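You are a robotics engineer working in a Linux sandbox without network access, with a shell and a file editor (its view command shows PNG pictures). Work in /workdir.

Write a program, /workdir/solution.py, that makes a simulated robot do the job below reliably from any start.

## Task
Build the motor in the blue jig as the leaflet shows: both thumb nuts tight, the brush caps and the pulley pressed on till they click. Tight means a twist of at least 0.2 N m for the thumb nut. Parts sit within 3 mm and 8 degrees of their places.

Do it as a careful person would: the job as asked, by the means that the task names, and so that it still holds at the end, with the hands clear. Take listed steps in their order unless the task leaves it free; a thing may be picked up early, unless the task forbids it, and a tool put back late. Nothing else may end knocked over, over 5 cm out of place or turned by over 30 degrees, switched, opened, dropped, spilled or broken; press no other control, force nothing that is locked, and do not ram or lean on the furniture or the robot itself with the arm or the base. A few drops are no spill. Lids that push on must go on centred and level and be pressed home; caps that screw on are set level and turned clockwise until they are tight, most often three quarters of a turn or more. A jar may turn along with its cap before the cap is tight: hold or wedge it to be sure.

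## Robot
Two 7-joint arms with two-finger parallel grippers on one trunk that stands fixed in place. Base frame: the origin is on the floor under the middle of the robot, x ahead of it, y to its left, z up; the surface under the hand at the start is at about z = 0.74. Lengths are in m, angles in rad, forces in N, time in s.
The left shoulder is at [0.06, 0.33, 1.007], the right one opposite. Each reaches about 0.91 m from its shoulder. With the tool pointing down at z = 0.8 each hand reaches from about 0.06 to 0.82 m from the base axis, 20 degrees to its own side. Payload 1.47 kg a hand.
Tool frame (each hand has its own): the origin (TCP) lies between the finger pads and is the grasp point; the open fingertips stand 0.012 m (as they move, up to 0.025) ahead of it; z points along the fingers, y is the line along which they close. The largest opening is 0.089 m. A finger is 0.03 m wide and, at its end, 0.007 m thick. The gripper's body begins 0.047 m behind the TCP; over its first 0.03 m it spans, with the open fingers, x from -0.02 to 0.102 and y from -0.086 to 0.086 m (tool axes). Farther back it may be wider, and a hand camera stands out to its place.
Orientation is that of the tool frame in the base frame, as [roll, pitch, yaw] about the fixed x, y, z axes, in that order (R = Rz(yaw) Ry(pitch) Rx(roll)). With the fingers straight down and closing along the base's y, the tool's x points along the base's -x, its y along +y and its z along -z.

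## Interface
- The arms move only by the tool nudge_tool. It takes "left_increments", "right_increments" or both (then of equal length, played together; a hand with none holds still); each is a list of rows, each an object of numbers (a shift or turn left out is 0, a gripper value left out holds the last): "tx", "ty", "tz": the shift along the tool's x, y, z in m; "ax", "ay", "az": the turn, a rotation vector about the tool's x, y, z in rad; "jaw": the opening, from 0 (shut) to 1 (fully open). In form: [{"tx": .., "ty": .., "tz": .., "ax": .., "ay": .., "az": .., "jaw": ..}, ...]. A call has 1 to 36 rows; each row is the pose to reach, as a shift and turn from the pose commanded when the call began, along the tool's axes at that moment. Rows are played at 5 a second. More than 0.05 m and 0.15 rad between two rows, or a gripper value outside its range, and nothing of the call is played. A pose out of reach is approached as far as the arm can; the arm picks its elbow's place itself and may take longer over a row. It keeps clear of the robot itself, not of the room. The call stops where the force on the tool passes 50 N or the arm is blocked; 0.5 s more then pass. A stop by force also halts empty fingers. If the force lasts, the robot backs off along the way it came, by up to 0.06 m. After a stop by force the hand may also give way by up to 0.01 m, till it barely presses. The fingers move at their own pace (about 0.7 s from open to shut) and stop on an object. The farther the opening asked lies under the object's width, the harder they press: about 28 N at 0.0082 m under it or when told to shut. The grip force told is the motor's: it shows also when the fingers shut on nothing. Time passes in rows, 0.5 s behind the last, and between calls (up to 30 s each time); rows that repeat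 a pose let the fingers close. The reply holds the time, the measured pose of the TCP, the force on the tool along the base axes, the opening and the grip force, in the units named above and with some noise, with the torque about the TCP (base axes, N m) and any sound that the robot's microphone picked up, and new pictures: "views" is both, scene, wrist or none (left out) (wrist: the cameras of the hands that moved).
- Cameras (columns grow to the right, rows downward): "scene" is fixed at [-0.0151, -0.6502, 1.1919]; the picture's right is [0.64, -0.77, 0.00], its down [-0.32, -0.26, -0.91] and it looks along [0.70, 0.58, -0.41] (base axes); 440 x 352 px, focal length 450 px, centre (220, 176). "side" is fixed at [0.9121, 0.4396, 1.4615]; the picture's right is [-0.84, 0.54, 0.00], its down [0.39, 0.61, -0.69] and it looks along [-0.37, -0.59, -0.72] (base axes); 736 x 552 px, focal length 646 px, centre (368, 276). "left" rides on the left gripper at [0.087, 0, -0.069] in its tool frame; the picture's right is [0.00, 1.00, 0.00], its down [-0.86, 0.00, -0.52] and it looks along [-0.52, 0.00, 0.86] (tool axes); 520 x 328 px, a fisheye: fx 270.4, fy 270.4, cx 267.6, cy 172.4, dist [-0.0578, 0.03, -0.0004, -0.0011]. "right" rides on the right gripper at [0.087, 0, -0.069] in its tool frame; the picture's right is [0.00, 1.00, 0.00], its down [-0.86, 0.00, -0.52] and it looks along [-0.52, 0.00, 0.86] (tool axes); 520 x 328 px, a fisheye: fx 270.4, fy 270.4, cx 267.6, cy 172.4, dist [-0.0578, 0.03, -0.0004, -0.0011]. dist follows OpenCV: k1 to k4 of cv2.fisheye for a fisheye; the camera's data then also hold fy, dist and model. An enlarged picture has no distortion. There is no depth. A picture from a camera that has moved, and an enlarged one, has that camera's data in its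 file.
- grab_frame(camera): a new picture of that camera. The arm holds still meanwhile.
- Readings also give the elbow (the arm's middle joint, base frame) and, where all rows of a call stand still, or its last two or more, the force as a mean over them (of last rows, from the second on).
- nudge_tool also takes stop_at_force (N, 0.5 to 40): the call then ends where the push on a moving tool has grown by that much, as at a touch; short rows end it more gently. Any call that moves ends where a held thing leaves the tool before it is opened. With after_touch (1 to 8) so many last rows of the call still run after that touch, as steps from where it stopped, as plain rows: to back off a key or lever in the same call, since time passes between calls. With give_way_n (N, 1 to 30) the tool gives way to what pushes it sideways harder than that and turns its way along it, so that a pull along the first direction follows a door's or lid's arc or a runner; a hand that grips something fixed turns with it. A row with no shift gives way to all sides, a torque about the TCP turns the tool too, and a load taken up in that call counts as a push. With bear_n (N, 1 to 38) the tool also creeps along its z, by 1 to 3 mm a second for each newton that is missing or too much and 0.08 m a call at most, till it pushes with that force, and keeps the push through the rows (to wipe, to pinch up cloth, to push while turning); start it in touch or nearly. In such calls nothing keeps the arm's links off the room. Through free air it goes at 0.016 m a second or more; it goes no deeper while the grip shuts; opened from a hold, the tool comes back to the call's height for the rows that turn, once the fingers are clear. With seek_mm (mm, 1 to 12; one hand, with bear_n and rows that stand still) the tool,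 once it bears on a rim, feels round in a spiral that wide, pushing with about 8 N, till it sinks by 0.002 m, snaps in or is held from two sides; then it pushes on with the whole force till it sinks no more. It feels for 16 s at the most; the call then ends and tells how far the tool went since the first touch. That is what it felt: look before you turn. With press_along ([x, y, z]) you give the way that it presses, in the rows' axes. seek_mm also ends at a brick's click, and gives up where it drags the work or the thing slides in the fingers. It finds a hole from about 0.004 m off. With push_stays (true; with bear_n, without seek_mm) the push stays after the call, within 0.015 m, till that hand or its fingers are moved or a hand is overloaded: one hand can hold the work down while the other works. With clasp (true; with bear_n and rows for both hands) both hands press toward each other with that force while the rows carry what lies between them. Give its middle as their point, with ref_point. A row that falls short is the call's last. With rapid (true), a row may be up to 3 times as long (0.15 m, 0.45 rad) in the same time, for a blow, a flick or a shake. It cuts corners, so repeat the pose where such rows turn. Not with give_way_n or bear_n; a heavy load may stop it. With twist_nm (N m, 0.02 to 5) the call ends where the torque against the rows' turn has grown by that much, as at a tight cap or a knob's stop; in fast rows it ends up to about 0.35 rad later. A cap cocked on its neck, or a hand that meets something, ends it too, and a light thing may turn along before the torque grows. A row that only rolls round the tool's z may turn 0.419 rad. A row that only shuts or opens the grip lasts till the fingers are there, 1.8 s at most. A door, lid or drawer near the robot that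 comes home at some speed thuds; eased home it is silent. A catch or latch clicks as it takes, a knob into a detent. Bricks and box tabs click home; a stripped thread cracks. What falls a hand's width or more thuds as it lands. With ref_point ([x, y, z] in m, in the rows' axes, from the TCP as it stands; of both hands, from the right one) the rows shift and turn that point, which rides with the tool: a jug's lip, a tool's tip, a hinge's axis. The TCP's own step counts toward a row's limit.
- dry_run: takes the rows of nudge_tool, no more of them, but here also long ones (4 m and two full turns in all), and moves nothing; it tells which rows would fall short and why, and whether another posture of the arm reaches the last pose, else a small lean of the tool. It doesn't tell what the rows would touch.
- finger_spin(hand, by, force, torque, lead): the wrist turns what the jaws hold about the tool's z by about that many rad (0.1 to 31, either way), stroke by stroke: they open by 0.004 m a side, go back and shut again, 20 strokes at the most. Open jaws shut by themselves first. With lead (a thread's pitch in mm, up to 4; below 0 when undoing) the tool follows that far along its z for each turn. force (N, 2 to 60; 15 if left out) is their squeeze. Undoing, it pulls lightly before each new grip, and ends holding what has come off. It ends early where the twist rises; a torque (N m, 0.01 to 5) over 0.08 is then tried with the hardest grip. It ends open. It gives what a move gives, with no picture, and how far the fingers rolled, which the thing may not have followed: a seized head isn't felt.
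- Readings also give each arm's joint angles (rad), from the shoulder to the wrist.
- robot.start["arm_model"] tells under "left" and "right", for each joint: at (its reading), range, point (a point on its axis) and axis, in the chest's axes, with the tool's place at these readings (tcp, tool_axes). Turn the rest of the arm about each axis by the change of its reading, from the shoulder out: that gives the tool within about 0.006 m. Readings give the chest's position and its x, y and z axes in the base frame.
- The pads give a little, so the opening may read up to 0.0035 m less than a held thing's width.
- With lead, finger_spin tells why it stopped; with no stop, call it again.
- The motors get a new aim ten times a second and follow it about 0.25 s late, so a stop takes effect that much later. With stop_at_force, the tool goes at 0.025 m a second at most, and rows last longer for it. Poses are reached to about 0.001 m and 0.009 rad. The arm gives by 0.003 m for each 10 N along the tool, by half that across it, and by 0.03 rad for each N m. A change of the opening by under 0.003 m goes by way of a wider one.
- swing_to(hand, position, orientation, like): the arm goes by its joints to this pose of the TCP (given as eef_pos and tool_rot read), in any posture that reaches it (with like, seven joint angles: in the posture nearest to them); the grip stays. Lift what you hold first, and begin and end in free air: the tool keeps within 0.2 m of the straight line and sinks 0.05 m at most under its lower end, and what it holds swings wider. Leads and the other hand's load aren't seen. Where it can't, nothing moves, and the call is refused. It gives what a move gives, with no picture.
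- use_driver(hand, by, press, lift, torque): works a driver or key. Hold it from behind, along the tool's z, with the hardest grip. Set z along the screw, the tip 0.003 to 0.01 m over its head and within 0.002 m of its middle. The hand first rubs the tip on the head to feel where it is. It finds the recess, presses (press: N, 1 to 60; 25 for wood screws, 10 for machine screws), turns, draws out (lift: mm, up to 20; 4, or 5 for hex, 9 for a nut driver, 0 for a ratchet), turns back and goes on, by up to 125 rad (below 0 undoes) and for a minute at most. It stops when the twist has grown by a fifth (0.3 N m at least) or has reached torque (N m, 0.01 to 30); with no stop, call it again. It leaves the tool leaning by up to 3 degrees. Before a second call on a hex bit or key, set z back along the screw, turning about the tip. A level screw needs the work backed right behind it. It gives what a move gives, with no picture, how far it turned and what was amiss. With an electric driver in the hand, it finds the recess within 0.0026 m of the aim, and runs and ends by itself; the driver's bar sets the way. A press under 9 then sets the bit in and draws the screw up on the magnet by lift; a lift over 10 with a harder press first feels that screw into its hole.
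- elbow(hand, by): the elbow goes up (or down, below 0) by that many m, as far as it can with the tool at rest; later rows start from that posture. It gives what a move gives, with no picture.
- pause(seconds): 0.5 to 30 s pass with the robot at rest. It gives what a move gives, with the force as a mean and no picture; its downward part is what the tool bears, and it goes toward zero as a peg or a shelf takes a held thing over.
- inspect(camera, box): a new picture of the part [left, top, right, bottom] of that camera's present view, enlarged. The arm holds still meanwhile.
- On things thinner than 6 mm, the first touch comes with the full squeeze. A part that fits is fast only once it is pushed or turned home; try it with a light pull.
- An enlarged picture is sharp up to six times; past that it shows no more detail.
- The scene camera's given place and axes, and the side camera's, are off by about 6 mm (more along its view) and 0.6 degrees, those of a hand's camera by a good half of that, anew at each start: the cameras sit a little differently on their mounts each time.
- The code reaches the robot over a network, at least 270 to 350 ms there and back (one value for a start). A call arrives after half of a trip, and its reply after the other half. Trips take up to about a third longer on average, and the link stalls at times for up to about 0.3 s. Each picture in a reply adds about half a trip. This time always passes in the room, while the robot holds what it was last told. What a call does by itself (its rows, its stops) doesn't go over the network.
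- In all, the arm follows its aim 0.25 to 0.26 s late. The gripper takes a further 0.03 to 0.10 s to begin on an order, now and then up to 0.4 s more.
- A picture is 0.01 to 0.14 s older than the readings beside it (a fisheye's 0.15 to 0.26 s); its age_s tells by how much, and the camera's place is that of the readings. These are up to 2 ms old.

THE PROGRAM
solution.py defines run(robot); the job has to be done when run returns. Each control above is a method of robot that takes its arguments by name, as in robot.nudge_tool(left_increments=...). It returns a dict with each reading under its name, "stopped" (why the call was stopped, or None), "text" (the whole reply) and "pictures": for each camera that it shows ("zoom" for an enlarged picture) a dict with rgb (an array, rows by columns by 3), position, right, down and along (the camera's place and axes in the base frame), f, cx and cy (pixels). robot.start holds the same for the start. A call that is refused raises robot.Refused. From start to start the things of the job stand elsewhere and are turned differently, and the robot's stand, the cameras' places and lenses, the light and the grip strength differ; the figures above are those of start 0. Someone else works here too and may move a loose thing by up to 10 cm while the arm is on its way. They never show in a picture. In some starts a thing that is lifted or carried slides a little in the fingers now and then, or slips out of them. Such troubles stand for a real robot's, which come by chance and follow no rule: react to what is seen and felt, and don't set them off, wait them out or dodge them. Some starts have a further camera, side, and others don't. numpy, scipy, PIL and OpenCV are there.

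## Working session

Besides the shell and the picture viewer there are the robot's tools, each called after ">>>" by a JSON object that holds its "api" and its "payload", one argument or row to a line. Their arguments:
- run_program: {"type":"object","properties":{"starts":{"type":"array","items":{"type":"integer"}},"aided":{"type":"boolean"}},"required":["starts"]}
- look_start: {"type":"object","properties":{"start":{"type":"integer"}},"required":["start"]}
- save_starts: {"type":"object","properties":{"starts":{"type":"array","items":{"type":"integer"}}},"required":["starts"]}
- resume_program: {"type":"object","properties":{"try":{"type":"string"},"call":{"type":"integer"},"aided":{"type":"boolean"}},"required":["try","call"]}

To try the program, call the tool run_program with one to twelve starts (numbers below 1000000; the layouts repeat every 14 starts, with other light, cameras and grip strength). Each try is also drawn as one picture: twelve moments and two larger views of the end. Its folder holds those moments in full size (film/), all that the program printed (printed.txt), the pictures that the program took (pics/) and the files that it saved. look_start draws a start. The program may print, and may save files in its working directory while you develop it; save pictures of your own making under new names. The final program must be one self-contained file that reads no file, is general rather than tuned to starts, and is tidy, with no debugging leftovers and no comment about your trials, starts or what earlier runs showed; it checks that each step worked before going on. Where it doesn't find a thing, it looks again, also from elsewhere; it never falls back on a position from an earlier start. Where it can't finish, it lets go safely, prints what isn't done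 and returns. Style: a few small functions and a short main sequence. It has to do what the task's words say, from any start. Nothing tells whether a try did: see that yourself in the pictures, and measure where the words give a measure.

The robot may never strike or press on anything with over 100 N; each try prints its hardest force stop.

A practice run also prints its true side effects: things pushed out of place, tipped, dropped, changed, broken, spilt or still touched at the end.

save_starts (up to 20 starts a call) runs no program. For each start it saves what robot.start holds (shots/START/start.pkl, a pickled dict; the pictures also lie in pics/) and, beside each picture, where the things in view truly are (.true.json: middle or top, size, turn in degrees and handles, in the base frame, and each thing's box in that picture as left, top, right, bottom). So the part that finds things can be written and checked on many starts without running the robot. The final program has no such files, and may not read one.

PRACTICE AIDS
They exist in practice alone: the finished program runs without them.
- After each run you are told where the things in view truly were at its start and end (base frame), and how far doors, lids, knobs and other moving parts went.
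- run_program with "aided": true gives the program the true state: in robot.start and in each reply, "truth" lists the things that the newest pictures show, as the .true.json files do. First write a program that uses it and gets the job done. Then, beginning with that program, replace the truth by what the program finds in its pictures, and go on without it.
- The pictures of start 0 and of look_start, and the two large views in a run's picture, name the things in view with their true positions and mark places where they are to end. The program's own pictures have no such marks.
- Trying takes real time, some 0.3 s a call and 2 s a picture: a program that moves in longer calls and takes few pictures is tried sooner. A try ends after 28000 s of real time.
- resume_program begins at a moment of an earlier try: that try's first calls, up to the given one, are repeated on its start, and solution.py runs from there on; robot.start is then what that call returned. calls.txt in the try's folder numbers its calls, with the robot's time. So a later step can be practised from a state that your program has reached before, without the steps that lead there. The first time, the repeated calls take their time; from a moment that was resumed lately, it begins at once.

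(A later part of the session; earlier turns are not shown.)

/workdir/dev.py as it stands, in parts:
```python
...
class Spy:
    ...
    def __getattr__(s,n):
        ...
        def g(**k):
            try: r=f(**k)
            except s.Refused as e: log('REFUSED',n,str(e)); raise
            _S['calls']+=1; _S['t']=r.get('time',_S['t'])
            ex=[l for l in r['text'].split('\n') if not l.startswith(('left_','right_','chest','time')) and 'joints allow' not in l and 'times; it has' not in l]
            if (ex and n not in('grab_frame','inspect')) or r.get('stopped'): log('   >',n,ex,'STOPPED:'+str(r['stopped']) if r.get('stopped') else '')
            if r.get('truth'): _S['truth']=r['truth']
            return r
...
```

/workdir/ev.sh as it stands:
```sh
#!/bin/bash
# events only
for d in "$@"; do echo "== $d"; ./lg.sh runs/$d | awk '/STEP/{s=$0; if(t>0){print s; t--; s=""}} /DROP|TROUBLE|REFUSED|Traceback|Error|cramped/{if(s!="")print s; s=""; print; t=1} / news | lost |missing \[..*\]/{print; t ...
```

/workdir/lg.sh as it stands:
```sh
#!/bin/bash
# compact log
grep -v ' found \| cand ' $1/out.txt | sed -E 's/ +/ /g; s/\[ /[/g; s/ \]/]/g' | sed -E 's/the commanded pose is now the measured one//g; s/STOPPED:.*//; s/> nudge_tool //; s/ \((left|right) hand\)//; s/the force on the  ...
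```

>>> {"api": "run_program", "payload": {
  "starts": [42,43,44,45]
}}

```text
start 42: the program ran to its end; ended at 1777 s after 835 calls; force stops 1, the hardest at 50 N; side effects: none; picture: runs/019_start42/film.png
truly, at the start (base frame, m): studded end bell middle [0.621, 0.004, 0.8], turned 106.0 degrees; bronze bush middle [0.52, 0.153, 0.749], turned 7.0 degrees; bronze bush middle [0.482, 0.066, 0.749], turned 126.0 degrees; oil ring middle [0.417, 0.17, 0.744], turned -154.0 degrees; oil ring middle [0.751, 0.118, 0.744], turned -72.0 degrees; field ring middle [0.665, 0.172, 0.766], turned -85.0 degrees; armature middle [0.877, 0.114, 0.799], turned -122.0 degrees; stud sleeve middle [0.699, 0.047, 0.785], turned -90.0 degrees; stud sleeve middle [0.699, -0.011, 0.785], turned -90.0 degrees; thrust collar middle [0.465, -0.168, 0.744], turned -73.0 degrees; top end bell middle [0.577, -0.287, 0.764], turned -77.0 degrees; thick washer middle [0.583, -0.42, 0.744], turned -113.0 degrees; brush cartridge middle [0.502, -0.191, 0.75], turned 106.0 degrees; thick washer middle [0.488, -0.072, 0.744], turned 15.0 degrees; brush cartridge middle [0.758, -0.275, 0.75], turned -170.0 degrees; thumb nut middle [0.714, -0.386, 0.747], turned 18.0 degrees
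truly, at the end (base frame, m): studded end bell middle [0.563, -0.145, 0.81], turned 90.0 degrees; bronze bush middle [0.563, -0.145, 0.767], turned 25.0 degrees; bronze bush middle [0.462, 0.107, 0.749], turned -75.0 degrees; oil ring middle [0.564, -0.145, 0.764], turned 96.0 degrees; oil ring middle [0.751, 0.118, 0.744], turned -72.0 degrees; field ring middle [0.564, -0.146, 0.788], turned -145.0 degrees; armature middle [0.563, -0.145, 0.819], turned -106.0 degrees; stud sleeve middle [0.564, -0.192, 0.799], turned -75.0 degrees; stud sleeve middle [0.563, -0.099, 0.799], turned 23.0 degrees; thrust collar middle [0.563, -0.145, 0.836], turned -28.0 degrees; top end bell middle [0.577, -0.287, 0.764], turned -77.0 degrees; thick washer middle [0.583, -0.42, 0.744], turned -113.0 degrees; brush cartridge middle [0.502, -0.191, 0.75], turned 106.0 degrees; thick washer middle [0.488, -0.072, 0.744], turned 15.0 degrees; brush cartridge middle [0.758, -0.275, 0.75], turned -170.0 degrees; thumb nut middle [0.714, -0.386, 0.747], turned 18.0 degrees
Looking again, as the bronze bush slipped out of the fingers.
Looking again, as the right hand was stopped in row 7 (right hand): the force on the tool passed its limit at 50 N (the readings are from after the stop); the commanded pose is now the measured one.
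Looking again, as the stud sleeve slipped out of the fingers.
Looking again, as the stud sleeve slipped out of the fingers.
Looking again, as no stud sleeve was found that a hand can bring to its place.
Not done: the stud sleeve did not get to its place; still to be fitted: stud sleeve, top end bell, oil ring, bronze bush, thick washer, thick washer, thumb nut, thumb nut, brush cartridge, brush cartridge, brush cap, brush cap, pulley.

start 43: the program ran to its end; ended at 2256 s after 923 calls; force stops 2, the hardest at 55 N; side effects: none; picture: runs/019_start43/film.png
truly, at the start (base frame, m): studded end bell middle [0.428, 0.032, 0.8], turned 12.0 degrees; bronze bush middle [0.569, 0.092, 0.749], turned 42.0 degrees; bronze bush middle [0.716, 0.007, 0.749], turned -77.0 degrees; oil ring middle [0.748, -0.166, 0.744], turned 29.0 degrees; oil ring middle [0.407, 0.191, 0.744], turned 176.0 degrees; field ring middle [0.554, 0.164, 0.766], turned -122.0 degrees; armature middle [0.536, -0.048, 0.809], turned 121.0 degrees; stud sleeve middle [0.699, 0.147, 0.785], turned -90.0 degrees; stud sleeve middle [0.699, 0.089, 0.785], turned -90.0 degrees; thrust collar middle [0.685, -0.147, 0.744], turned -108.0 degrees; top end bell middle [0.46, -0.232, 0.764], turned -61.0 degrees; thick washer middle [0.357, -0.341, 0.744], turned -86.0 degrees; brush cartridge middle [0.643, -0.241, 0.75], turned 17.0 degrees; thick washer middle [0.428, -0.037, 0.744], turned -156.0 degrees; brush cartridge middle [0.613, 0.075, 0.75], turned 123.0 degrees; thumb nut middle [0.598, -0.33, 0.747], turned 65.0 degrees
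truly, at the end (base frame, m): studded end bell middle [0.564, -0.044, 0.81], turned 89.0 degrees; bronze bush middle [0.564, -0.044, 0.767], turned 86.0 degrees; bronze bush middle [0.716, 0.007, 0.749], turned -77.0 degrees; oil ring middle [0.734, -0.114, 0.786], turned 12.0 degrees; oil ring middle [0.564, -0.044, 0.764], turned -147.0 degrees; field ring middle [0.563, -0.044, 0.788], turned 112.0 degrees; armature middle [0.723, -0.148, 0.77], turned 146.0 degrees; stud sleeve middle [0.563, -0.09, 0.799], turned -128.0 degrees; stud sleeve middle [0.565, 0.002, 0.799], turned 29.0 degrees; thrust collar middle [0.727, -0.133, 0.775], turned -33.0 degrees; top end bell middle [0.731, -0.13, 0.777], turned 125.0 degrees; thick washer middle [0.357, -0.341, 0.744], turned -86.0 degrees; brush cartridge middle [0.643, -0.241, 0.75], turned 17.0 degrees; thick washer middle [0.369, -0.119, 0.744], turned -160.0 degrees; brush cartridge middle [0.613, 0.075, 0.75], turned 123.0 degrees; thumb nut middle [0.598, -0.33, 0.747], turned 65.0 degrees
Looking again, as the studded end bell slipped out of the fingers.
Looking again, as the oil ring slipped out of the fingers.
Looking again, as the oil ring does not go in.
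Looking again, as the oil ring slipped out of the fingers.
Looking again, as the oil ring does not go in.
Looking again, as the field ring slipped out of the fingers.
Looking again, as the thrust collar slipped out of the fingers.
Looking again, as the right hand was stopped in row 11 (right hand): the force on the tool passed its limit at 55 N (the readings are from after the stop); the commanded pose is now the measured one.
Looking again, as the oil ring slipped out of the fingers.
Looking again, as no oil ring was found that a hand can bring to its place.
Not done: the oil ring did not get to its place; still to be fitted: oil ring, bronze bush, thick washer, thick washer, thumb nut, thumb nut, brush cartridge, brush cartridge, brush cap, brush cap, pulley.

start 44: the program ran to its end; ended at 2581 s after 1128 calls; force stops 0; side effects: none; picture: runs/019_start44/film.png
truly, at the start (base frame, m): studded end bell middle [0.425, 0.087, 0.8], turned 112.0 degrees; bronze bush middle [0.517, -0.183, 0.749], turned -121.0 degrees; bronze bush middle [0.688, -0.231, 0.749], turned 60.0 degrees; oil ring middle [0.54, 0.018, 0.744], turned -86.0 degrees; oil ring middle [0.78, 0.217, 0.744], turned 147.0 degrees; field ring middle [0.59, 0.09, 0.766], turned 5.0 degrees; armature middle [0.75, -0.008, 0.799], turned 77.0 degrees; stud sleeve middle [0.699, 0.097, 0.785], turned -90.0 degrees; stud sleeve middle [0.699, 0.039, 0.785], turned -90.0 degrees; thrust collar middle [0.619, -0.205, 0.744], turned -49.0 degrees; top end bell middle [0.443, -0.061, 0.764], turned 77.0 degrees; thick washer middle [0.671, -0.061, 0.744], turned -29.0 degrees; brush cartridge middle [0.552, -0.306, 0.75], turned 82.0 degrees; thick washer middle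 [0.427, -0.398, 0.744], turned -154.0 degrees; brush cartridge middle [0.443, -0.2, 0.75], turned 8.0 degrees; thumb nut middle [0.764, -0.336, 0.747], turned -64.0 degrees
truly, at the end (base frame, m): studded end bell middle [0.564, -0.094, 0.81], turned 90.0 degrees; bronze bush middle [0.564, -0.094, 0.767], turned -124.0 degrees; bronze bush middle [0.564, -0.094, 0.856], turned 76.0 degrees; oil ring middle [0.563, -0.093, 0.764], turned -173.0 degrees; oil ring middle [0.563, -0.095, 0.851], turned 118.0 degrees; field ring middle [0.564, -0.093, 0.788], turned -20.0 degrees; armature middle [0.564, -0.094, 0.819], turned 123.0 degrees; stud sleeve middle [0.565, -0.139, 0.799], turned -119.0 degrees; stud sleeve middle [0.563, -0.047, 0.799], turned -89.0 degrees; thrust collar middle [0.563, -0.093, 0.836], turned 3.0 degrees; top end bell middle [0.564, -0.094, 0.833], turned 91.0 degrees; thick washer middle [0.563, -0.048, 0.852], turned -20.0 degrees; brush cartridge middle [0.552, -0.306, 0.75], turned 82.0 degrees; thick washer middle [0.564, -0.14, 0.851], turned -124.0 degrees; brush cartridge middle [0.443, -0.2, 0.75], turned 8.0 degrees; thumb nut middle [0.564, -0.14, 0.862], turned -127.0 degrees
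Looking again, as the bronze bush is not seen at its place.
Looking again, as the oil ring does not go in.
Looking again, as the thrust collar slipped out of the fingers.
Looking again, as the thrust collar is not where it was.
Looking again, as the thick washer slipped out of the fingers.
Looking again, as the thumb nut slipped out of the fingers.
Looking again, as no thumb nut was found that a hand can bring to its place.
Looking again, as the thumb nut slipped out of the fingers.
Not done: the thumb nut did not get to its place; still to be fitted: thumb nut, brush cartridge, brush cartridge, brush cap, brush cap, pulley.

start 45: the program ran to its end; ended at 1260 s after 505 calls; force stops 0; side effects: none; picture: runs/019_start45/film.png
truly, at the start (base frame, m): studded end bell middle [0.422, 0.095, 0.8], turned 25.0 degrees; bronze bush middle [0.516, 0.117, 0.749], turned -17.0 degrees; bronze bush middle [0.533, 0.065, 0.749], turned -71.0 degrees; oil ring middle [0.756, 0.273, 0.744], turned -1.0 degrees; oil ring middle [0.781, 0.176, 0.744], turned -141.0 degrees; field ring middle [0.635, 0.171, 0.766], turned 98.0 degrees; armature middle [0.392, -0.029, 0.799], turned 136.0 degrees; stud sleeve middle [0.699, 0.147, 0.785], turned -90.0 degrees; stud sleeve middle [0.699, 0.089, 0.785], turned -90.0 degrees; thrust collar middle [0.596, 0.031, 0.744], turned -123.0 degrees; top end bell middle [0.453, -0.214, 0.764], turned -159.0 degrees; thick washer middle [0.64, -0.178, 0.744], turned 34.0 degrees; brush cartridge middle [0.468, -0.026, 0.75], turned 97.0 degrees; thick washer middle [0.732, -0.221, 0.744], turned -5.0 degrees; brush cartridge middle [0.502, -0.038, 0.75], turned -157.0 degrees; thumb nut middle [0.57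, -0.28, 0.747], turned -149.0 degrees
truly, at the end (base frame, m): studded end bell middle [0.564, -0.044, 0.81], turned 91.0 degrees; bronze bush middle [0.564, -0.044, 0.767], turned -48.0 degrees; bronze bush middle [0.752, -0.219, 0.751], turned -2.0 degrees; oil ring middle [0.565, -0.044, 0.764], turned -75.0 degrees; oil ring middle [0.565, -0.044, 0.851], turned -157.0 degrees; field ring middle [0.564, -0.044, 0.788], turned 37.0 degrees; armature middle [0.565, -0.044, 0.819], turned 137.0 degrees; stud sleeve middle [0.565, -0.09, 0.799], turned -29.0 degrees; stud sleeve middle [0.564, 0.001, 0.799], turned 15.0 degrees; thrust collar middle [0.565, -0.043, 0.836], turned 117.0 degrees; top end bell middle [0.564, -0.044, 0.832], turned -89.0 degrees; thick washer middle [0.64, -0.178, 0.744], turned 34.0 degrees; brush cartridge middle [0.468, -0.026, 0.75], turned 97.0 degrees; thick washer middle [0.773, -0.223, 0.744], turned -1.0 degrees; brush cartridge middle [0.37, -0.133, 0.75], turned -150.0 degrees; thumb nut middle [0.57, -0.28, 0.747], turned -149.0 degrees
Looking again, as the bronze bush slipped out of the fingers.
Looking again, as no bronze bush was found that a hand can bring to its place.
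Not done: the bronze bush did not get to its place; still to be fitted: bronze bush, thick washer, thick washer, thumb nut, thumb nut, brush cartridge, brush cartridge, brush cap, brush cap, pulley.
```

```bash
cd /workdir; ./ev.sh 019_start42 019_start43
```

```text
== 019_start42
[125 c73 v35] STEP studded end bell right 2.18 grip [46 112.68 0 90] from [620 4 740 0 0 -74] to [564 -145 750 0 0 -90]
[157 c76 v35] cramped [2.95 -0.99 -2 1.27 -0.88 1.4 0.6]
[190 c91 v39] STEP bronze bush right 1.14 grip [0 36.26 0 0] from [481 66 740 0 0 45] to [565 -146 758 0 0 60]
[202 c98 v41] TROUBLE the bronze bush slipped out of the fingers
[226 c107 v45] news [(3, [461, 106, 748]), (0.91, [519, 152, 760])]
[244 c115 v49] lost 0.87 (([462., 107., 748]), 180)
[262 c118 v50] STEP bronze bush right 2.02 grip [0 36.26 0 0] from [519 153 740 0 0 45] to [564 -146 758 0 0 60]
[290 c132 v54] STEP oil ring right 2.56 grip [0 26.02 0 0] from [416 170 740 0 0 60] to [565 -145 760 0 0 45]
[309 c141 v57] TROUBLE the right hand was row 7: the force on the tool passed its limit at 50 N (the readings are from after the stop); 
[391 c189 v79] STEP oil ring right 1.91 grip [0 26.02 0 0] from [402 -49 740 0 0 45] to [565 -144 760 0 0 -45]
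[553 c254 v96] STEP stud sleeve right 6.69 grip [-2.68 82.17 -10 0] from [698 -11 746 0 0 30] to [565 -193 760 0 0 60]
[566 c260 v98] DROP row 12 of 16 call 2
[572 c262 v98] TROUBLE the stud sleeve slipped out of the fingers
[591 c270 v102] news [(2.76, [507, -267, 754]), (0.67, [655, -154, 760])]
[609 c278 v106] lost 0.92 (([504., -269., 746]), 90)
[622 c280 v107] STEP stud sleeve right 6.14 grip [-6.03 83.57 -20 0] from [698 47 746 0 0 30] to [563 -192 760 0 0 45]
[683 c305 v115] STEP stud sleeve right 2.24 grip [0 79.95 0 0] from [386 -29 740 0 0 45] to [564 -98 760 0 0 60]
[703 c315 v119] DROP row 0 of 31 call 4
[706 c317 v119] TROUBLE the stud sleeve slipped out of the fingers
[726 c325 v123] news [(0.63, [654, -151, 760]), (0.43, [568, -223, 754])]
[744 c333 v127] lost 0.24 (([631., -148., 750]), 87)
[774 c341 v131] lost 0.0 None
[805 c349 v135] news []
[869 c390 v155] news [(1.78, [662, 197, 748]), (0.97, [782, 325, 754]), (0.86, [613, -310, 748])]
[888 c398 v159] lost 0.16 (([668., 204., 788]), 25)
[916 c406 v163] lost 0.45 (([802., 329., 748]), 90)
[952 c416 v167] lost 0.43 (([602., -302., 759]), 86)
[1001 c437 v177] news [(1.43, [228, 205, 754]), (1.34, [228, -339, 754]), (1.33, [228, -505, 754])]
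[1022 c445 v181] lost 0.21 (([209., 211., 778]), 1)
[1058 c454 v185] lost 0.0 None
[1084 c462 v189] lost 0.0 None
[1143 c492 v203] cramped [2.81 -1.06 -1.72 1.21 -1.05 1.62 -2.28]
[1161 c502 v207] news [(1.66, [663, 196, 748]), (0.95, [611, -315, 748]), (0.38, [621, -182, 754])]
[1181 c510 v211] lost 0.0 None
[1212 c519 v215] lost 0.34 (([601., -303., 757]), 81)
[1239 c527 v219] lost 0.21 (([606., -195., 789]), 2)
[1316 c570 v240] missing ['stud sleeve']
[1359 c591 v250] missing ['stud sleeve']
[1424 c631 v268] missing ['stud sleeve']
[1489 c672 v288] missing ['stud sleeve']
[1533 c694 v298] missing ['stud sleeve']
[1599 c733 v316] missing ['stud sleeve']
[1665 c774 v336] missing ['stud sleeve']
[1707 c795 v346] missing ['stud sleeve']
[1770 c834 v364] missing ['stud sleeve']
Not done: the stud sleeve did not get to its place; still to be fitted: stud sleeve, top end bell, oil ring, b
== 019_start43
[63 c29 v13] cramped [2.86 -0.59 -2.19 1.67 -0.56 1.02 0.71]
[76 c34 v14] cramped [2.99 -0.58 -1.98 1.78 -0.93 1.26 2.29]
[158 c82 v36] cramped [2.81 -0.69 -2.5 1.25 -0.4 1.33 3.06]
[167 c86 v37] STEP armature left 2.56 grip [0 82.49 0 0] from [535 -48 749 0 0 -45] to [699 220 751 0 0 -15]
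[196 c88 v37] cramped [3.01 -0.93 -1.91 1.46 -0.88 1.37 0.37]
[228 c102 v41] STEP studded end bell right 1.41 grip [46 112.68 0 90] from [428 32 739 0 0 -168] to [564 -44 749 0 0 -90]
[245 c109 v43] DROP row 9 of 21 call 2
[250 c111 v43] TROUBLE the studded end bell slipped out of the fingers
[268 c119 v47] news [(3.34, [437, -16, 753])]
[286 c127 v51] lost 0.82 (([434., -16., 799]), 0)
[286 c127 v51] STEP studded end bell right 1.23 grip [46 112.68 0 90] from [434 -16 739 -0 0 -153] to [564 -44 749 0 0 -90]
[367 c154 v59] STEP oil ring left 2.6 grip [0 26.02 0 0] from [406 192 739 0 0 -15] to [565 -44 759 0 0 -45]
[389 c165 v62] cramped [0.56 0.65 0.13 1.32 -0.12 1.24 -0.07]
[394 c167 v62] TROUBLE the oil ring slipped out of the fingers
[414 c175 v66] news [(3.13, [538, 279, 753]), (1.95, [556, 358, 837])]
[432 c183 v70] lost 0.92 (([538., 278., 743]), 1)
[443 c185 v71] STEP oil ring left 3.04 grip [0 26.02 0 0] from [538 278 739 0 -1 -60] to [563 -43 759 0 0 -46]
[539 c208 v76] TROUBLE the oil ring does not go in
[618 c256 v98] missing ['thick washer']
[618 c256 v98] STEP oil ring left 3.01 grip [0 26.02 0 0] from [539 278 739 -1 -0 45] to [563 -45 759 0 0 45]
[645 c265 v100] TROUBLE the oil ring slipped out of the fingers
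[669 c274 v104] news [(3.32, [555, 33, 753])]
[693 c283 v108] lost 0.91 (([555., 34., 749]), 19)
[708 c285 v109] STEP oil ring left 6.77 grip [0 26.02 0 0] from [555 32 745 0 19 91] to [563 -45 759 0 0 45]
[807 c308 v114] TROUBLE the oil ring does not go in
[884 c356 v136] STEP oil ring left 4.57 grip [3.73 29.69 -20 0] from [555 31 745 -0 -19 -89] to [442 -20 739 0 0 -45]
[954 c383 v143] STEP field ring left 1.54 grip [0 41.2 0 0] from [554 165 739 0 0 -15] to [564 -43 761 0 0 -120]
[970 c390 v145] DROP row 12 of 25 call 2
[977 c392 v145] TROUBLE the field ring slipped out of the fingers
[996 c400 v149] news [(1.26, [560, 69, 753])]
[1013 c408 v153] lost 0.82 (([559., 68., 765]), 0)
[1023 c410 v154] STEP field ring left 2.14 grip [0 41.2 0 0] from [559 68 739 0 -0 -45] to [564 -43 761 0 0 -121]
[1115 c442 v163] STEP thrust collar right 3.28 grip [0 26.7 0 0] from [685 -147 739 0 0 15] to [565 -44 831 0 0 30]
[1131 c449 v165] DROP row 2 of 14 call 2
[1135 c451 v165] TROUBLE the thrust collar slipped out of the fingers
[1156 c459 v169] news [(3.3, [686, -147, 747])]
[1173 c467 v173] lost 0.96 (([686., -147., 743]), 0)
[1183 c469 v174] STEP thrust collar right 3.32 grip [0 26.7 0 0] from [686 -147 739 -0 0 15] to [564 -43 831 0 0 -1]
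[1328 c527 v193] STEP oil ring right 6.16 grip [6.03 28.26 -10 0] from [747 -166 739 0 0 45] to [564 -43 846 0 0 30]
[1345 c536 v196] DROP row 0 of 12 call 4
[1397 c548 v197] cramped [-1.59 -0.29 2.19 2.19 2.22 0.13 -1.93]
[1416 c554 v198] TROUBLE the right hand was row 11: the force on the tool passed its limit at 55 N (the readings are from after the stop); 
[1424 c558 v199] TROUBLE the oil ring slipped out of the fingers
[1446 c566 v203] news [(1.82, [818, -172, 819]), (1.75, [836, -174, 873])]
[1463 c574 v207] lost 0.27 (([812., -172., 829]), 83)
[1491 c582 v211] lost 0.4 (([845., -171., 872]), 89)
[1517 c590 v215] news [(0.48, [689, -137, 753])]
[1535 c598 v219] lost 0.33 (([701., -145., 757]), 86)
[1605 c639 v239] news [(2.81, [785, -441, 753]), (1.31, [909, 297, 753]), (1.2, [672, -349, 753])]
[1628 c648 v243] lost 0.35 (([795., -447., 760]), 80)
[1660 c657 v247] lost 0.14 (([921., 294., 765]), 87)
[1686 c666 v251] lost 0.15 (([677., -356., 758]), 44)
[1702 c669 v252] cramped [2.81 -0.46 -2.09 1.75 -0.43 1.18 0.84]
[1741 c690 v261] news [(1.96, [617, 294, 753]), (1.85, [228, 143, 753]), (1.84, [624, -345, 753])]
[1763 c698 v265] lost 0.05 (([617., 290., 746]), 16)
[1790 c706 v269] lost 0.05 (([231., 145., 756]), 86)
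[1824 c715 v273] lost 0.0 None
[1892 c752 v291] news [(2.24, [786, -509, 753]), (2.17, [809, 124, 753]), (1.67, [906, -345, 753])]
[1913 c761 v295] lost 0.31 (([796., -507., 756]), 80)
[1945 c770 v299] lost 0.31 (([820., 127., 756]), 78)
[1977 c779 v303] lost 0.09 (([914., -353., 763]), 85)
[2046 c822 v324] missing ['oil ring']
[2137 c863 v344] missing ['oil ring']
[2182 c884 v354] missing ['oil ring']
[2247 c922 v372] missing ['oil ring']
Not done: the oil ring did not get to its place; still to be fitted: oil ring, bronze bush, thick washer, thic
```

```bash
cd /workdir && ./ev.sh 019_start44 019_start45
```

```text
== 019_start44
[121 c70 v34] cramped [2.92 -0.72 -2.52 1.18 -0.41 1.35 3.06]
[130 c74 v35] STEP studded end bell right 1.27 grip [46 112.68 0 90] from [424 87 739 0 0 -68] to [564 -95 749 0 0 -90]
[186 c89 v39] STEP bronze bush right 0.84 grip [0 36.26 0 0] from [517 -183 739 0 0 15] to [564 -94 757 0 0 60]
[216 c104 v44] TROUBLE the bronze bush is not seen at its place
[236 c112 v48] news [(1.35, [423, -24, 747]), (0.94, [565, -95, 771])]
[254 c120 v52] lost 0.27 (([443., -25., 750]), 89)
[279 c128 v56] lost 0.83 (([564., -95., 766]), 1)
[292 c130 v57] STEP bronze bush right 1.18 grip [0 36.26 0 0] from [565 -95 757 -1 -0 105] to [569 -94 757 0 0 58]
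[327 c146 v61] STEP oil ring right 2.49 grip [0 26.02 0 0] from [540 18 739 0 0 75] to [567 -92 759 0 0 42]
[348 c157 v64] cramped [0.83 0.42 -0.42 1.73 0.12 1.1 -0.37]
[363 c164 v65] cramped [0.76 0.41 -0.35 1.72 0.09 1.09 -0.35]
[375 c170 v66] TROUBLE the oil ring does not go in
[379 c171 v66] cramped [0.92 0.17 -0.06 2.04 -0.01 1 -0.44]
[468 c223 v88] STEP oil ring right 2.04 grip [0 26.02 0 0] from [382 37 739 0 0 45] to [564 -95 759 0 0 -45]
[507 c240 v92] STEP field ring left 2.18 grip [0 41.2 0 0] from [590 91 739 0 0 -30] to [565 -94 761 0 0 -60]
[536 c251 v95] DROP row 0 of 10 call 4
[583 c263 v97] STEP armature right 5.84 grip [4.99 86.11 -20 0] from [750 -8 739 0 0 30] to [565 -94 759 0 0 74]
[622 c277 v101] STEP thrust collar right 2.45 grip [0 26.7 0 0] from [619 -206 739 0 0 45] to [565 -93 831 0 0 14]
[632 c283 v103] DROP row 12 of 14 call 2
[638 c285 v103] TROUBLE the thrust collar slipped out of the fingers
[658 c293 v107] news [(1.66, [413, -94, 747]), (1.42, [423, -23, 747])]
[676 c301 v111] lost 0.57 (([433., -94., 752]), 47)
[701 c309 v115] lost 0.0 None
[711 c311 v116] STEP top end bell right 0.67 grip [0 45.2 0 0] from [443 -62 739 0 0 77] to [370 77 739 0 0 60]
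[756 c322 v119] STEP thrust collar right 5.37 grip [-3.35 30.62 -40 0] from [434 -97 749 5 47 125] to [498 37 739 0 0 45]
[763 c324 v120] TROUBLE the thrust collar is not where it was
[782 c332 v124] news []
[801 c340 v128] news [(0.77, [638, -13, 753])]
[819 c348 v132] lost 0.45 (([635., -2., 747]), 72)
[894 c391 v152] news [(1.7, [895, 94, 747]), (1.47, [230, -235, 747]), (1.08, [362, 122, 747])]
[913 c399 v156] lost 0.25 (([878., 82., 759]), 80)
[943 c408 v160] lost 0.99 (([224., -232., 743]), 0)
[955 c410 v161] STEP thrust collar left 3.44 grip [0 26.7 0 0] from [224 -232 739 -0 -0 -75] to [564 -93 831 0 0 -45]
[1104 c471 v180] STEP oil ring left 6.92 grip [6.03 28.26 -10 0] from [779 217 739 0 0 -15] to [564 -94 846 0 0 -46]
[1113 c473 v180] cramped [2.88 -1.22 -2.3 0.99 -0.88 1.06 0.22]
[1151 c491 v184] STEP bronze bush right 2.21 grip [0 36.26 0 0] from [688 -231 739 0 0 15] to [565 -95 846 0 0 30]
[1211 c520 v194] STEP thick washer right 3.48 grip [0 26.7 0 0] from [671 -61 739 0 0 30] to [565 -48 846 0 0 29]
[1224 c529 v198] DROP row 3 of 5 call 3
[1230 c531 v198] TROUBLE the thick washer slipped out of the fingers
[1251 c539 v202] news [(1.31, [564, -48, 855]), (1.28, [612, -169, 747])]
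[1268 c547 v206] lost 0.94 (([564., -48., 850]), 1)
[1282 c551 v208] STEP thumb nut right 1.46 grip [0 30.85 0 0] from [627 -257 739 0 0 0] to [564 -141 854 0 0 15]
[1295 c557 v210] DROP row 3 of 13 call 2
[1299 c559 v210] TROUBLE the thumb nut slipped out of the fingers
[1320 c567 v214] news [(2.82, [609, -361, 747]), (0.35, [553, -305, 759])]
[1338 c575 v218] lost 0.6 (([609., -362., 746]), 179)
[1367 c583 v222] lost 0.26 (([557., -304., 752]), 2)
[1380 c585 v223] STEP thumb nut right 4.74 grip [-3.98 33.07 -10 0] from [765 -336 739 0 0 -30] to [564 -140 854 0 0 15]
[1577 c662 v248] missing ['thumb nut']
[1577 c662 v248] STEP thumb nut right 10.18 grip [11.17 -12.11 60 180] from [608 -362 754 180 0 165] to [422 -108 752 120 -90 0]
[1643 c682 v255] news [(2.22, [424, -121, 747]), (0.39, [443, -200, 759])]
[1660 c690 v259] lost 0.59 (([424., -120., 751]), 84)
[1686 c698 v263] lost 0.24 (([444., -196., 755]), 89)
[1686 c698 v263] STEP thumb nut right 9.7 grip [16.36 26.2 20 0] from [421 -114 750 -52 -81 170] to [374 -47 739 0 0 120]
[1745 c718 v270] news [(2.91, [370, -39, 747])]
[1763 c726 v274] lost 0.72 (([370., -39., 747]), 0)
[1763 c726 v274] STEP thumb nut right 1.35 grip [0 30.85 0 0] from [370 -39 739 0 -0 45] to [565 -48 854 0 0 30]
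[1791 c736 v278] DROP row 0 of 11 call 4
[1794 c738 v278] TROUBLE the thumb nut slipped out of the fingers
[1815 c746 v282] news [(1.62, [633, -64, 747]), (1.35, [498, -160, 747])]
[1833 c754 v286] lost 0.0 None
[1862 c762 v290] lost 0.12 (([513., -156., 765]), 63)
[1890 c770 v294] news []
[1952 c811 v314] news [(1.14, [282, 251, 753])]
[1972 c819 v318] lost 0.0 (([287., 247., 755]), 101)
[2020 c840 v328] news [(1.95, [229, -288, 753]), (1.49, [229, 176, 753]), (1.14, [229, 296, 753])]
[2042 c848 v332] lost 0.16 (([220., -289., 757]), 94)
[2072 c857 v336] lost 0.11 (([224., 173., 750]), 152)
[2099 c865 v340] lost 0.17 (([220., 297., 753]), 86)
[2165 c902 v358] news [(1.76, [910, 93, 747])]
[2188 c911 v362] lost 0.29 (([901., 90., 756]), 79)
[2261 c955 v383] missing ['thumb nut']
[2303 c977 v393] missing ['thumb nut']
[2362 c1010 v408] cramped [-2.93 -0.58 2.47 1.42 0.36 1.27 -3.06]
[2378 c1018 v411] missing ['thumb nut']
[2415 c1041 v422] cramped [-2.87 -0.71 2.5 1.21 0.41 1.35 -3.06]
[2453 c1062 v431] missing ['thumb nut']
[2496 c1084 v441] missing ['thumb nut']
[2531 c1104 v450] cramped [-2.94 -0.57 2.49 1.43 0.35 1.26 -3.06]
[2574 c1127 v459] missing ['thumb nut']
Not done: the thumb nut did not get to its place; still to be fitted: thumb nut, brush cartridge, brush cartri
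== 019_start45
[125 c73 v35] STEP brush cartridge right 2.0 grip [-0 36.99 0 90] from [502 -39 740 0 0 -68] to [370 -133 740 0 0 -60]
[271 c127 v50] STEP field ring left 1.92 grip [0 41.2 0 0] from [635 171 740 0 0 0] to [564 -44 762 0 0 -60]
[292 c136 v53] DROP row 0 of 11 call 4
[328 c146 v55] STEP armature right 1.12 grip [0 82.49 0 0] from [392 -29 740 0 0 45] to [565 -44 760 0 0 45]
[472 c204 v74] STEP top end bell right 1.09 grip [0 45.2 0 0] from [452 -215 740 0 0 21] to [564 -44 808 0 0 90]
[494 c212 v76] cramped [2.76 -0.79 -1.86 1.56 -0.77 1.37 -0.6]
[517 c221 v78] STEP oil ring left 7.32 grip [-4.13 28.26 -10 0] from [781 177 740 0 0 -15] to [564 -44 847 0 0 -29]
[548 c235 v82] STEP bronze bush left 2.06 grip [0 36.26 0 0] from [533 65 740 0 0 -30] to [565 -44 847 0 0 -29]
[561 c244 v86] DROP row 0 of 5 call 3
[565 c246 v86] TROUBLE the bronze bush slipped out of the fingers
[591 c255 v90] news [(1.84, [624, 6, 748]), (1.36, [500, -90, 748])]
[615 c264 v94] lost 0.0 None
[649 c273 v98] lost 0.12 (([517., -94., 755]), 155)
[685 c282 v102] news [(0.52, [631, -42, 748])]
[709 c291 v106] lost 0.22 (([616., -38., 749]), 65)
[784 c333 v126] news [(2.32, [760, -221, 748]), (0.46, [700, 78, 754]), (0.4, [690, 147, 754])]
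[808 c342 v130] lost 0.5 (([753., -228., 749]), 88)
[842 c351 v134] lost 0.0 None
[871 c359 v138] lost 0.13 (([690., 152., 756]), 75)
[921 c380 v148] news [(0.71, [539, 33, 748]), (0.51, [539, -121, 748])]
[944 c389 v152] lost 0.0 None
[980 c398 v156] lost 0.0 None
[1044 c435 v174] news [(2.32, [761, -221, 748]), (0.7, [888, -370, 748]), (0.67, [621, -12, 748])]
[1068 c444 v178] lost 0.63 (([754., -219., 749]), 91)
[1096 c452 v182] lost 0.09 (([883., -361., 753]), 147)
[1121 c460 v186] lost 0.3 (([616., -12., 748]), 81)
[1225 c504 v207] missing ['bronze bush', 'brush cap', 'thick washer']
Not done: the bronze bush did not get to its place; still to be fitted: bronze bush, thick washer, thick washe
```

```bash
cd /workdir && ./lg.sh runs/019_start42 | awk -F'[[ ]' '$2>=262 && $2<=335 || $2>=391 && $2<=430' | cut -c1-200; echo; ./lg.sh runs/019_start43 | awk -F'[[ ]' '$2>=345 && $2<=400 || $2>=443 && $2<=545' | cut -c1-220
```

```text
[262 c118 v50] motor 0.75 [-0.74 -0.67 0.2]
[262 c118 v50] STEP bronze bush right 2.02 grip [0. 36.26 0. 0.] from [519. 153. 740. 0. 0. 45.] to [564. -146. 758. 0. 0. 60.] real 423
[266 c120 v51] sight 0.97 [1.14 -1.11 0. 0. 0. 0.]
[269 c121 v51] at [-0.3 0.05 -0.43 -0.21 -0.23 0.02]
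[270 c123 v52] held 21.5 1.0 [0.7 -0.39 -0.52 0.08 -0.29 0.]
[277 c126 v53] load 0.83 [1.87 -0.19 -0.01 -0. 0. 0.] slid 0.96 [-0.38 0.02 -2.18 0.08 0.59 -0.]
[283 c128 v53] down -0.38 [0.85 0.08] [-1.5 -0.4 3.6]
[289 c130 v53] miss [1.76 -1.38 5.21 0.09 -0.17 -0.2]
[290 c132 v54] motor 0.78 [-0.54 -1.58 -0.01]
[290 c132 v54] sits 0.81 [-0.4 0.71 -0.]
[290 c132 v54] STEP oil ring right 2.56 grip [0. 26.02 0. 0.] from [416. 170. 740. 0. 0. 60.] to [565. -145. 760. 0. 0. 45.] real 488
[295 c134 v55] sight 0.9 [1.52 -1.09 0. 0. 0. -0.]
[298 c135 v55] at [-1.08 1.93 -0.66 -0.15 0.11 0.18]
[300 c137 v56] held 34.7 0.97 [0.95 -0.42 -0.96 -0.02 0. 0.24]
[306 c140 v57] load 0.95 [-0.04 -0.01 -0. 0. 0. -0.] slid 0.98 [0.29 0.04 0.49 0.2 0.41 0.]
[309 c141 v57] ['stops so far: 1, the hardest at 50 N', 'row 7: the force on the tool passed its limit at 50 N (the readings are from after the stop); '] 
[309 c141 v57] TROUBLE the right hand was row 7: the force on the tool passed its limit at 50 N (the readings are from after the stop); 
[313 c142 v57] ['stops so far: 1, the hardest at 50 N'] 
[313 c143 v58] load 0.94 [0.02 -0.02 0. -0. 0. 0.] slid 0.97 [0.33 0.05 0.47 0.21 0.5 0.]
[317 c144 v58] ['stops so far: 1, the hardest at 50 N'] 
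[318 c145 v58] ['stops so far: 1, the hardest at 50 N'] 
[318 c145 v58] down 0.1 [-0.1 0.96] [-0.2 -1.1 2.6]
[320 c146 v58] ['stops so far: 1, the hardest at 50 N'] 
[324 c147 v58] ['stops so far: 1, the hardest at 50 N'] 
[324 c148 v59] motor 0.8 [1.09 -1.58 -0.44]
[331 c149 v59] ['stops so far: 1, the hardest at 50 N'] 
[333 c151 v60] ['stops so far: 1, the hardest at 50 N'] 
[391 c188 v78] ['stops so far: 1, the hardest at 50 N'] 
[391 c189 v79] missing []
[391 c189 v79] STEP oil ring right 1.91 grip [0. 26.02 0. 0.] from [402. -49. 740. 0. 0. 45.] to [565. -144. 760. 0. 0. -45.] real 706
[397 c190 v79] ['stops so far: 1, the hardest at 50 N'] 
[397 c190 v79] miss [-0.38 -1.38 5.3 0.03 0.17 -0.15]
[398 c191 v79] ['stops so far: 1, the hardest at 50 N'] 
[404 c192 v79] ['stops so far: 1, the hardest at 50 N'] 
[408 c193 v79] ['stops so far: 1, the hardest at 50 N'] 
[408 c194 v80] sight 0.91 [0.86 0.6 0. 0. 0. 0.]
[410 c195 v80] ['stops so far: 1, the hardest at 50 N'] 
[410 c195 v80] at [-0.68 -0.94 0.44 0.26 0. 0.19]
[412 c196 v80] ['stops so far: 1, the hardest at 50 N'] 
[412 c197 v81] held 34.6 0.85 [0.69 -0.44 0.34 -0.22 -0.1 0.17]
[415 c198 v81] ['stops so far: 1, the hardest at 50 N'] 
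[420 c199 v81] ['stops so far: 1, the hardest at 50 N'] 
[420 c200 v82] load 0.88 [-0.04 -0. 0. 0. 0. -0.] slid 0.96 [0.34 0.07 0.61 0.27 0.53 0.]
[423 c201 v82] ['stops so far: 1, the hardest at 50 N'] 
[426 c202 v82] ['stops so far: 1, the hardest at 50 N', "row 9: F
[426 c202 v82] down 14.0 [0.44 0.95] [-0.1 -1. 0.6]
[428 c203 v82] ['went: [0.0002, -0.0005, -0.0069]', 'stops so far: 1, the hardest at 50 N', 'row 3: sank; '] 
[428 c203 v82] seek 7.1 [0.8 -0.4 1.]
[430 c204 v82] ['stops so far: 1, the hardest at 50 N'] 

[346 c143 v56] sight 0.96 [1.24 -0.5 0. 0. 0. 0.]
[348 c144 v56] at [-1.75 -0.92 1.11 0.09 -0.29 -0.09]
[350 c146 v57] held 22.1 0.96 [1.31 -0.09 0.71 -0.23 -0.02 0.05]
[356 c149 v58] load 0.96 [-0.07 -0.07 0. -0. 0. 0.] slid 0.98 [-0.82 -0.23 -0.5 -0.59 0.94 -0.01]
[362 c151 v58] down 0.0 [0.1 0.12] [-1.8 0. 5.2]
[367 c154 v59] motor 0.71 [0.39 -0.77 -0.05]
[367 c154 v59] sits 0.87 [0.66 -0.07 -0.]
[367 c154 v59] STEP oil ring left 2.6 grip [0. 26.02 0. 0.] from [406. 192. 739. 0. 0. -15.] to [565. -44. 759. 0. 0. -45.] real 624
[372 c156 v60] sight 0.9 [0.82 -0.54 0. 0. 0. -0.]
[374 c157 v60] at [0.49 -0.14 -0.23 0.03 -0.11 -0.27]
[376 c159 v61] held 35.1 0.83 [-0.31 -0.2 -0.33 -0.29 -0.11 -0.17]
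[382 c162 v62] load 0.96 [-0.1 0.08 -0. 0. 0. -0.] slid 0.95 [0.49 0.09 0.7 0.06 0.21 0.]
[385 c163 v62] miss [7.87 1.06 -15.32 -0.9 2.23 -0.06]
[389 c165 v62] miss [-5.9 0.4 30.61 1.29 -4.19 0.09]
[389 c165 v62] cramped [0.56 0.65 0.13 1.32 -0.12 1.24 -0.07]
[393 c166 v62] ['heard: thud'] 
[394 c167 v62] TROUBLE the oil ring slipped out of the fingers
[443 c185 v71] motor 0.73 [0.78 0.84 -0.63]
[443 c185 v71] STEP oil ring left 3.04 grip [0. 26.02 0. 0.] from [538. 278. 739. 0. -1. -60.] to [563. -43. 759. 0. 0. -46.] real 787
[450 c187 v72] sight 0.71 [0.7 -0.27 -0.01 -0. 0. -0.]
[453 c188 v72] at [-0.14 -0.5 0.05 0. -0.2 -0.01]
[455 c190 v73] held 34.7 0.71 [0.59 -0.1 -0.05 -0.26 -0.35 0.11]
[461 c193 v74] load 0.63 [-1.63 -0.29 -0. 0. 0. -0.] slid 0.96 [0.37 -0.02 2.94 0.05 1.45 0.01]
[467 c195 v74] down 10.44 [-0.82 -0.21] [-2. 0.6 5.3]
[484 c196 v74] ['went: [-0.0001, -0.0014, 0.0]'] 
[484 c196 v74] seek 10.44 [4. -0.6 6.8]
[487 c197 v74] miss [-1.66 0.34 5.12 -0.02 -0.29 0.86]
[489 c199 v75] load 0.97 [-0.01 -0.03 0. 0. 0. -0.] slid 0.98 [0.11 -0.03 0.12 0.01 -0.04 -0.]
[495 c201 v75] ["row 9: F
[495 c201 v75] down 10.44 [-1.24 0.28] [0.7 -0.1 0.8]
[512 c202 v75] ['went: [-0.0001, -0.0009, 0.0]'] 
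[512 c202 v75] seek 10.24 [3.8 1.1 7.2]
[515 c203 v75] miss [-2.18 3.2 4.4 0.12 -0.18 -0.4]
[516 c205 v76] load 0.98 [0. -0.01 0. -0. 0. -0.] slid 0.98 [0.1 -0. 0.12 0.02 0.03 0.]
[522 c207 v76] ["row 9: F
[522 c207 v76] down 10.34 [-0.95 -0.93] [0.7 0.6 1.4]
[539 c208 v76] ['went: [0.0003, -0.0025, 0.0001]'] 
[539 c208 v76] seek 10.24 [3.9 -1.3 6.9]
[539 c208 v76] TROUBLE the oil ring does not go in
[544 c210 v77] load 0.96 [0.01 -0.01 0. -0. 0. 0.] slid 0.96 [0.06 -0. 0.07 0.04 0.17 0.]
```

```bash
cd /workdir && ./lg.sh runs/019_start44 | awk -F'[[ ]' '$2>=160 && $2<=220 || $2>=279 && $2<=380' | cut -c1-200
```

```text
[161 c78 v36] sight 0.89 [0.09 0.43 0. 0. 0. -0.12]
[165 c79 v36] at [0.8 0.57 -1.05 -0.09 0.11 0.05]
[166 c81 v37] held 5.4 0.89 [0.07 -0.76 -1.17 -0.09 -0.03 0.13]
[172 c84 v38] load 0.84 [0.22 0.05 0. 0. 0. -0.4] slid 0.87 [0.31 -0.07 -0.23 0.02 -0.25 -0.26]
[180 c86 v38] down 0.4 [0.07 -0.08] [0. -0.6 3.1]
[186 c89 v39] motor 0.84 [0.39 -0.23 0.03]
[186 c89 v39] sits 0.85 [0.03 0.2 0.19]
[186 c89 v39] STEP bronze bush right 0.84 grip [0. 36.26 0. 0.] from [517. -183. 739. 0. 0. 15.] to [564. -94. 757. 0. 0. 60.] real 259
[189 c91 v40] sight 0.99 [0.53 0.36 0. 0. 0. 0.]
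[192 c92 v40] at [-0.33 -0.71 -1.07 -0.03 -0.11 0.1]
[193 c94 v41] held 21.9 0.99 [-0.02 -0.03 -1.37 -0.06 -0.07 0.11]
[199 c97 v42] load 0.98 [-0.06 0.04 0. -0. 0. -0.] slid 0.97 [-0.2 0.18 -0.02 0.67 0.46 0.]
[206 c99 v42] down -0.4 [-0.28 -1.01] [-0.9 -1. 0.8]
[211 c102 v43] motor 0.66 [2.95 -2.38 -2.36]
[211 c102 v43] sits 0.82 [-3.32 2.18 -0.]
[216 c104 v44] motor 0.49 [0.65 -5.02 -2.36]
[216 c104 v44] sits 0.71 [-1.33 3.6 -0.]
[216 c104 v44] TROUBLE the bronze bush is not seen at its place
[279 c128 v56] guess bronze bush 0.0 [565.26 -92.55 739.47 0. 0. 0.]
[279 c128 v56] guess bronze bush 0.84 [564.3 -95.28 757.49 0. 0. 0.]
[279 c128 v56] guess bronze bush 0.0 [562.85 -85.31 750.47 87.03 90. 0.]
[279 c128 v56] guess bronze bush 0.5 [571.67 -89.19 767.43 140.23 90. 0.]
[279 c128 v56] guess bronze bush 0.0 [566.64 -86.46 747.07 0. 73. -113.18]
[279 c128 v56] guess bronze bush 0.52 [570.94 -105.6 767.26 0. 73. 122.88]
[279 c128 v56] guess bronze bush 0.0 [563.15 -97.8 757.47 180. 0. 180.]
[279 c128 v56] guess bronze bush 0.48 [564.34 -95.26 778.23 180. 0. 180.]
[279 c128 v56] lean bronze bush 0.85 [564.57 -95.22 757.47 0.28 -0.9 -0.]
[279 c128 v56] lean bronze bush 0.48 [565.26 -97.93 774.45 -174.63 1.44 0.14]
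[279 c128 v56] lean bronze bush 0.52 [570.46 -105.65 765.99 -8.67 70.7 110.1]
[279 c128 v56] lean bronze bush 0.46 [561.7 -90.62 769.98 147.64 74.76 86.58]
[279 c128 v56] lean bronze bush 0.55 [571.73 -87.72 771.16 -165.94 69.07 61.24]
[279 c128 v56] lean bronze bush 0.47 [560.39 -99.99 763.53 28.13 67.71 73.92]
[279 c128 v56] lost 0.83 (array([564., -95., 766.]), 1)
[292 c130 v57] motor 0.42 [-5.76 -3.24 0.82]
[292 c130 v57] STEP bronze bush right 1.18 grip [0. 36.26 0. 0.] from [565. -95. 757. -1. -0. 105.] to [569. -94. 757. 0. 0. 58.] real 490
[296 c132 v58] sight 0.97 [0.11 0.03 0. -0. 0. -0.]
[299 c133 v58] at [-0.39 0.26 0.13 0.22 0.07 0.04]
[300 c135 v59] held 22.0 1.0 [0.14 -0.09 0.13 -0.05 -0.16 0.]
[306 c138 v60] load 0.95 [-0.01 0.03 0. 0. 0. -0.] slid 0.98 [-0.25 0.4 -0.15 1.42 0.39 0.01]
[312 c140 v60] ["row 7: F
[312 c140 v60] down 10.0 [0.56 0.82] [-0.5 -0.6 0.7]
[320 c141 v60] ['went: [-0.005, 0.0005, -0.0108]', 'row 3: sank; '] 
[320 c141 v60] seek -0.9 [-0.1 -0.1 1.6]
[322 c143 v60] ["row 1: F
[322 c143 v60] down -0.5 [-3.74 0.22] [-1.9 -0.1 -1.]
[327 c146 v61] motor 0.62 [2.76 -3.01 -2.55]
[327 c146 v61] sits 0.82 [-1.59 2.23 -0.]
[327 c146 v61] STEP oil ring right 2.49 grip [0. 26.02 0. 0.] from [540. 18. 739. 0. 0. 75.] to [567. -92. 759. 0. 0. 42.] real 581
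[332 c148 v62] sight 0.95 [0.07 -0.23 0. 0. 0. 0.]
[334 c149 v62] at [0.39 1.01 -0.61 -0.38 0. -0.]
[336 c151 v63] held 34.5 0.95 [-0.47 0.08 -0.91 0.37 -0.01 0.03]
[342 c154 v64] load 0.95 [-0.02 -0.01 0. 0. 0. -0.] slid 0.95 [0.4 -0.06 0.54 -0.56 0.25 -0.]
[344 c155 v64] miss [6.5 2.26 -14.89 0.81 2.18 0.19]
[348 c157 v64] miss [-6.94 -7.48 29.05 -1.61 -4.52 -0.08]
[348 c157 v64] cramped [0.83 0.42 -0.42 1.73 0.12 1.1 -0.37]
[356 c161 v65] load 0.94 [-0.02 -0.04 -0. 0. 0. -0.] slid 0.95 [0.39 -0.05 0.5 -0.55 0.27 -0.01]
[359 c162 v65] miss [5.14 2.42 -14.69 0.86 2.18 0.19]
[363 c164 v65] miss [-5.68 -5.87 29.46 -1.67 -4.29 -0.37]
[363 c164 v65] cramped [0.76 0.41 -0.35 1.72 0.09 1.09 -0.35]
[371 c168 v66] load 0.95 [0.02 0.01 -0. 0. 0. -0.] slid 0.96 [0.43 -0.02 0.5 -0.56 0.27 -0.01]
[374 c169 v66] miss [3.71 0.15 -14.7 0.86 1.9 -0.44]
[375 c170 v66] TROUBLE the oil ring does not go in
[379 c171 v66] miss [-6.52 -3.89 33.38 1.09 -4.29 0.35]
[379 c171 v66] cramped [0.92 0.17 -0.06 2.04 -0.01 1. -0.44]
```

```bash
cd /workdir && sed -i "s/and 'times; it has' not in l/and 'times; it has' not in l and 'stops so far' not in l/" dev.py; for d in runs/01[2679]_*; do ./lg.sh $d | awk -v d=${d#runs/} '/STEP/{if(p)print p; p=""} /STEP oil ring/ && / 7(59|60)\. 0\. 0\./{p=d" "$7" g"$12" "$13" h"$(NF-2)} p&&/ down | seek /{p=p" "$4$5} p&&/miss/{p=p" miss"$7} p&&/ load /{p=p" z"$16} END{if(p)print p}' | cut -c1-170; done; ls runs/019_start44/film | head -20
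```

```text
012_start14 right g0. 0.] h46.] z0.51 down6.8
012_start15 left g0. 0.] h-45.] z0.65 down7.2
012_start17 left g0. 0.] h-60.] miss
012_start17 right g0. 0.] h45.] z0.76 down7.8
012_start21 right g0. 0.] h45.] z0.55 down7.2
012_start26 left g0. 0.] h-45.] z0.57 down6.5
016_start30 right g0. 0.] h46.] z0.36 miss
016_start30 right g0. 0.] h45.] z0.38 down7.8
016_start30 right g0. 0.] h45.] z0.28 down8.47
016_start30 right g0. 0.] h45.] z0.31 down8.29
016_start33 left g0. 0.] h-45.] z0.38 miss-8.2 miss5.8 miss3.1 miss
016_start33 left g0. 0.] h-45.] z0.46 down22.7 seek15.5 down8.0
016_start33 left g0. 0.] h-45.] z0.64 down8.3
016_start33 left g0. 0.] h-45.] z0.3 down8.25
016_start33 left g0. 0.] h-45.] z-0.29 down8.73
017_start37 left g0. 0.] h-45.] z0.34 down6.8
017_start38 right g0. 0.] h45.] z0.37 miss-14.11 miss27.43 z0.3 miss-13.91 miss27.52 z0.28 down6.7
017_start40 left g0. 0.] h-45.] z0.36 down6.4
017_start41 left g0. 0.] h-45.] z0.77 down6.8
017_start49 right g0. 0.] h45.] z0.37 down6.2
019_start42 right g0. 0.] h45.] z0.49 z0.47 down0.1 miss
019_start42 right g0. 0.] h-45.] miss5.3 z0.61 down14.0 seek7.1 down6.9
019_start43 left g0. 0.] h-45.] z0.7 miss-15.32 miss30.61
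019_start43 left g0. 0.] h-46.] z2.94 down10.44 seek10.44 miss5.12 z0.12 down10.44 seek10.24 miss4.4 z0.12 down10.34 seek10.24 z0.07 down2.68 miss
019_start43 left g0. 0.] h45.]
019_start43 left g0. 0.] h45.] z2.09 down10.11 seek9.01 miss6.58 z-0.17 down10.21 seek9.51 z-0.16 down10.11 seek9.01 z-0.16 down3.48 miss
019_start43 right g0. 0.] h45.] z-0.04 down7.2
019_start44 right g0. 0.] h42.] z0.54 miss-14.89 miss29.05 z0.5 miss-14.69 miss29.46 z0.5 miss-14.7 miss33.38 miss-2.6 z0.43 down0.2 miss0.8 miss
019_start44 right g0. 0.] h-45.] z0.85 down14.1 seek6.0 down6.0
019_start45 left g0. 0.] h-60.] z0.57 down6.9
00_0s.png
01_54s.png
02_117s.png
03_221s.png
04_357s.png
05_555s.png
06_863s.png
07_1066s.png
08_1320s.png
09_1629s.png
10_2116s.png
11_2581s.png
```

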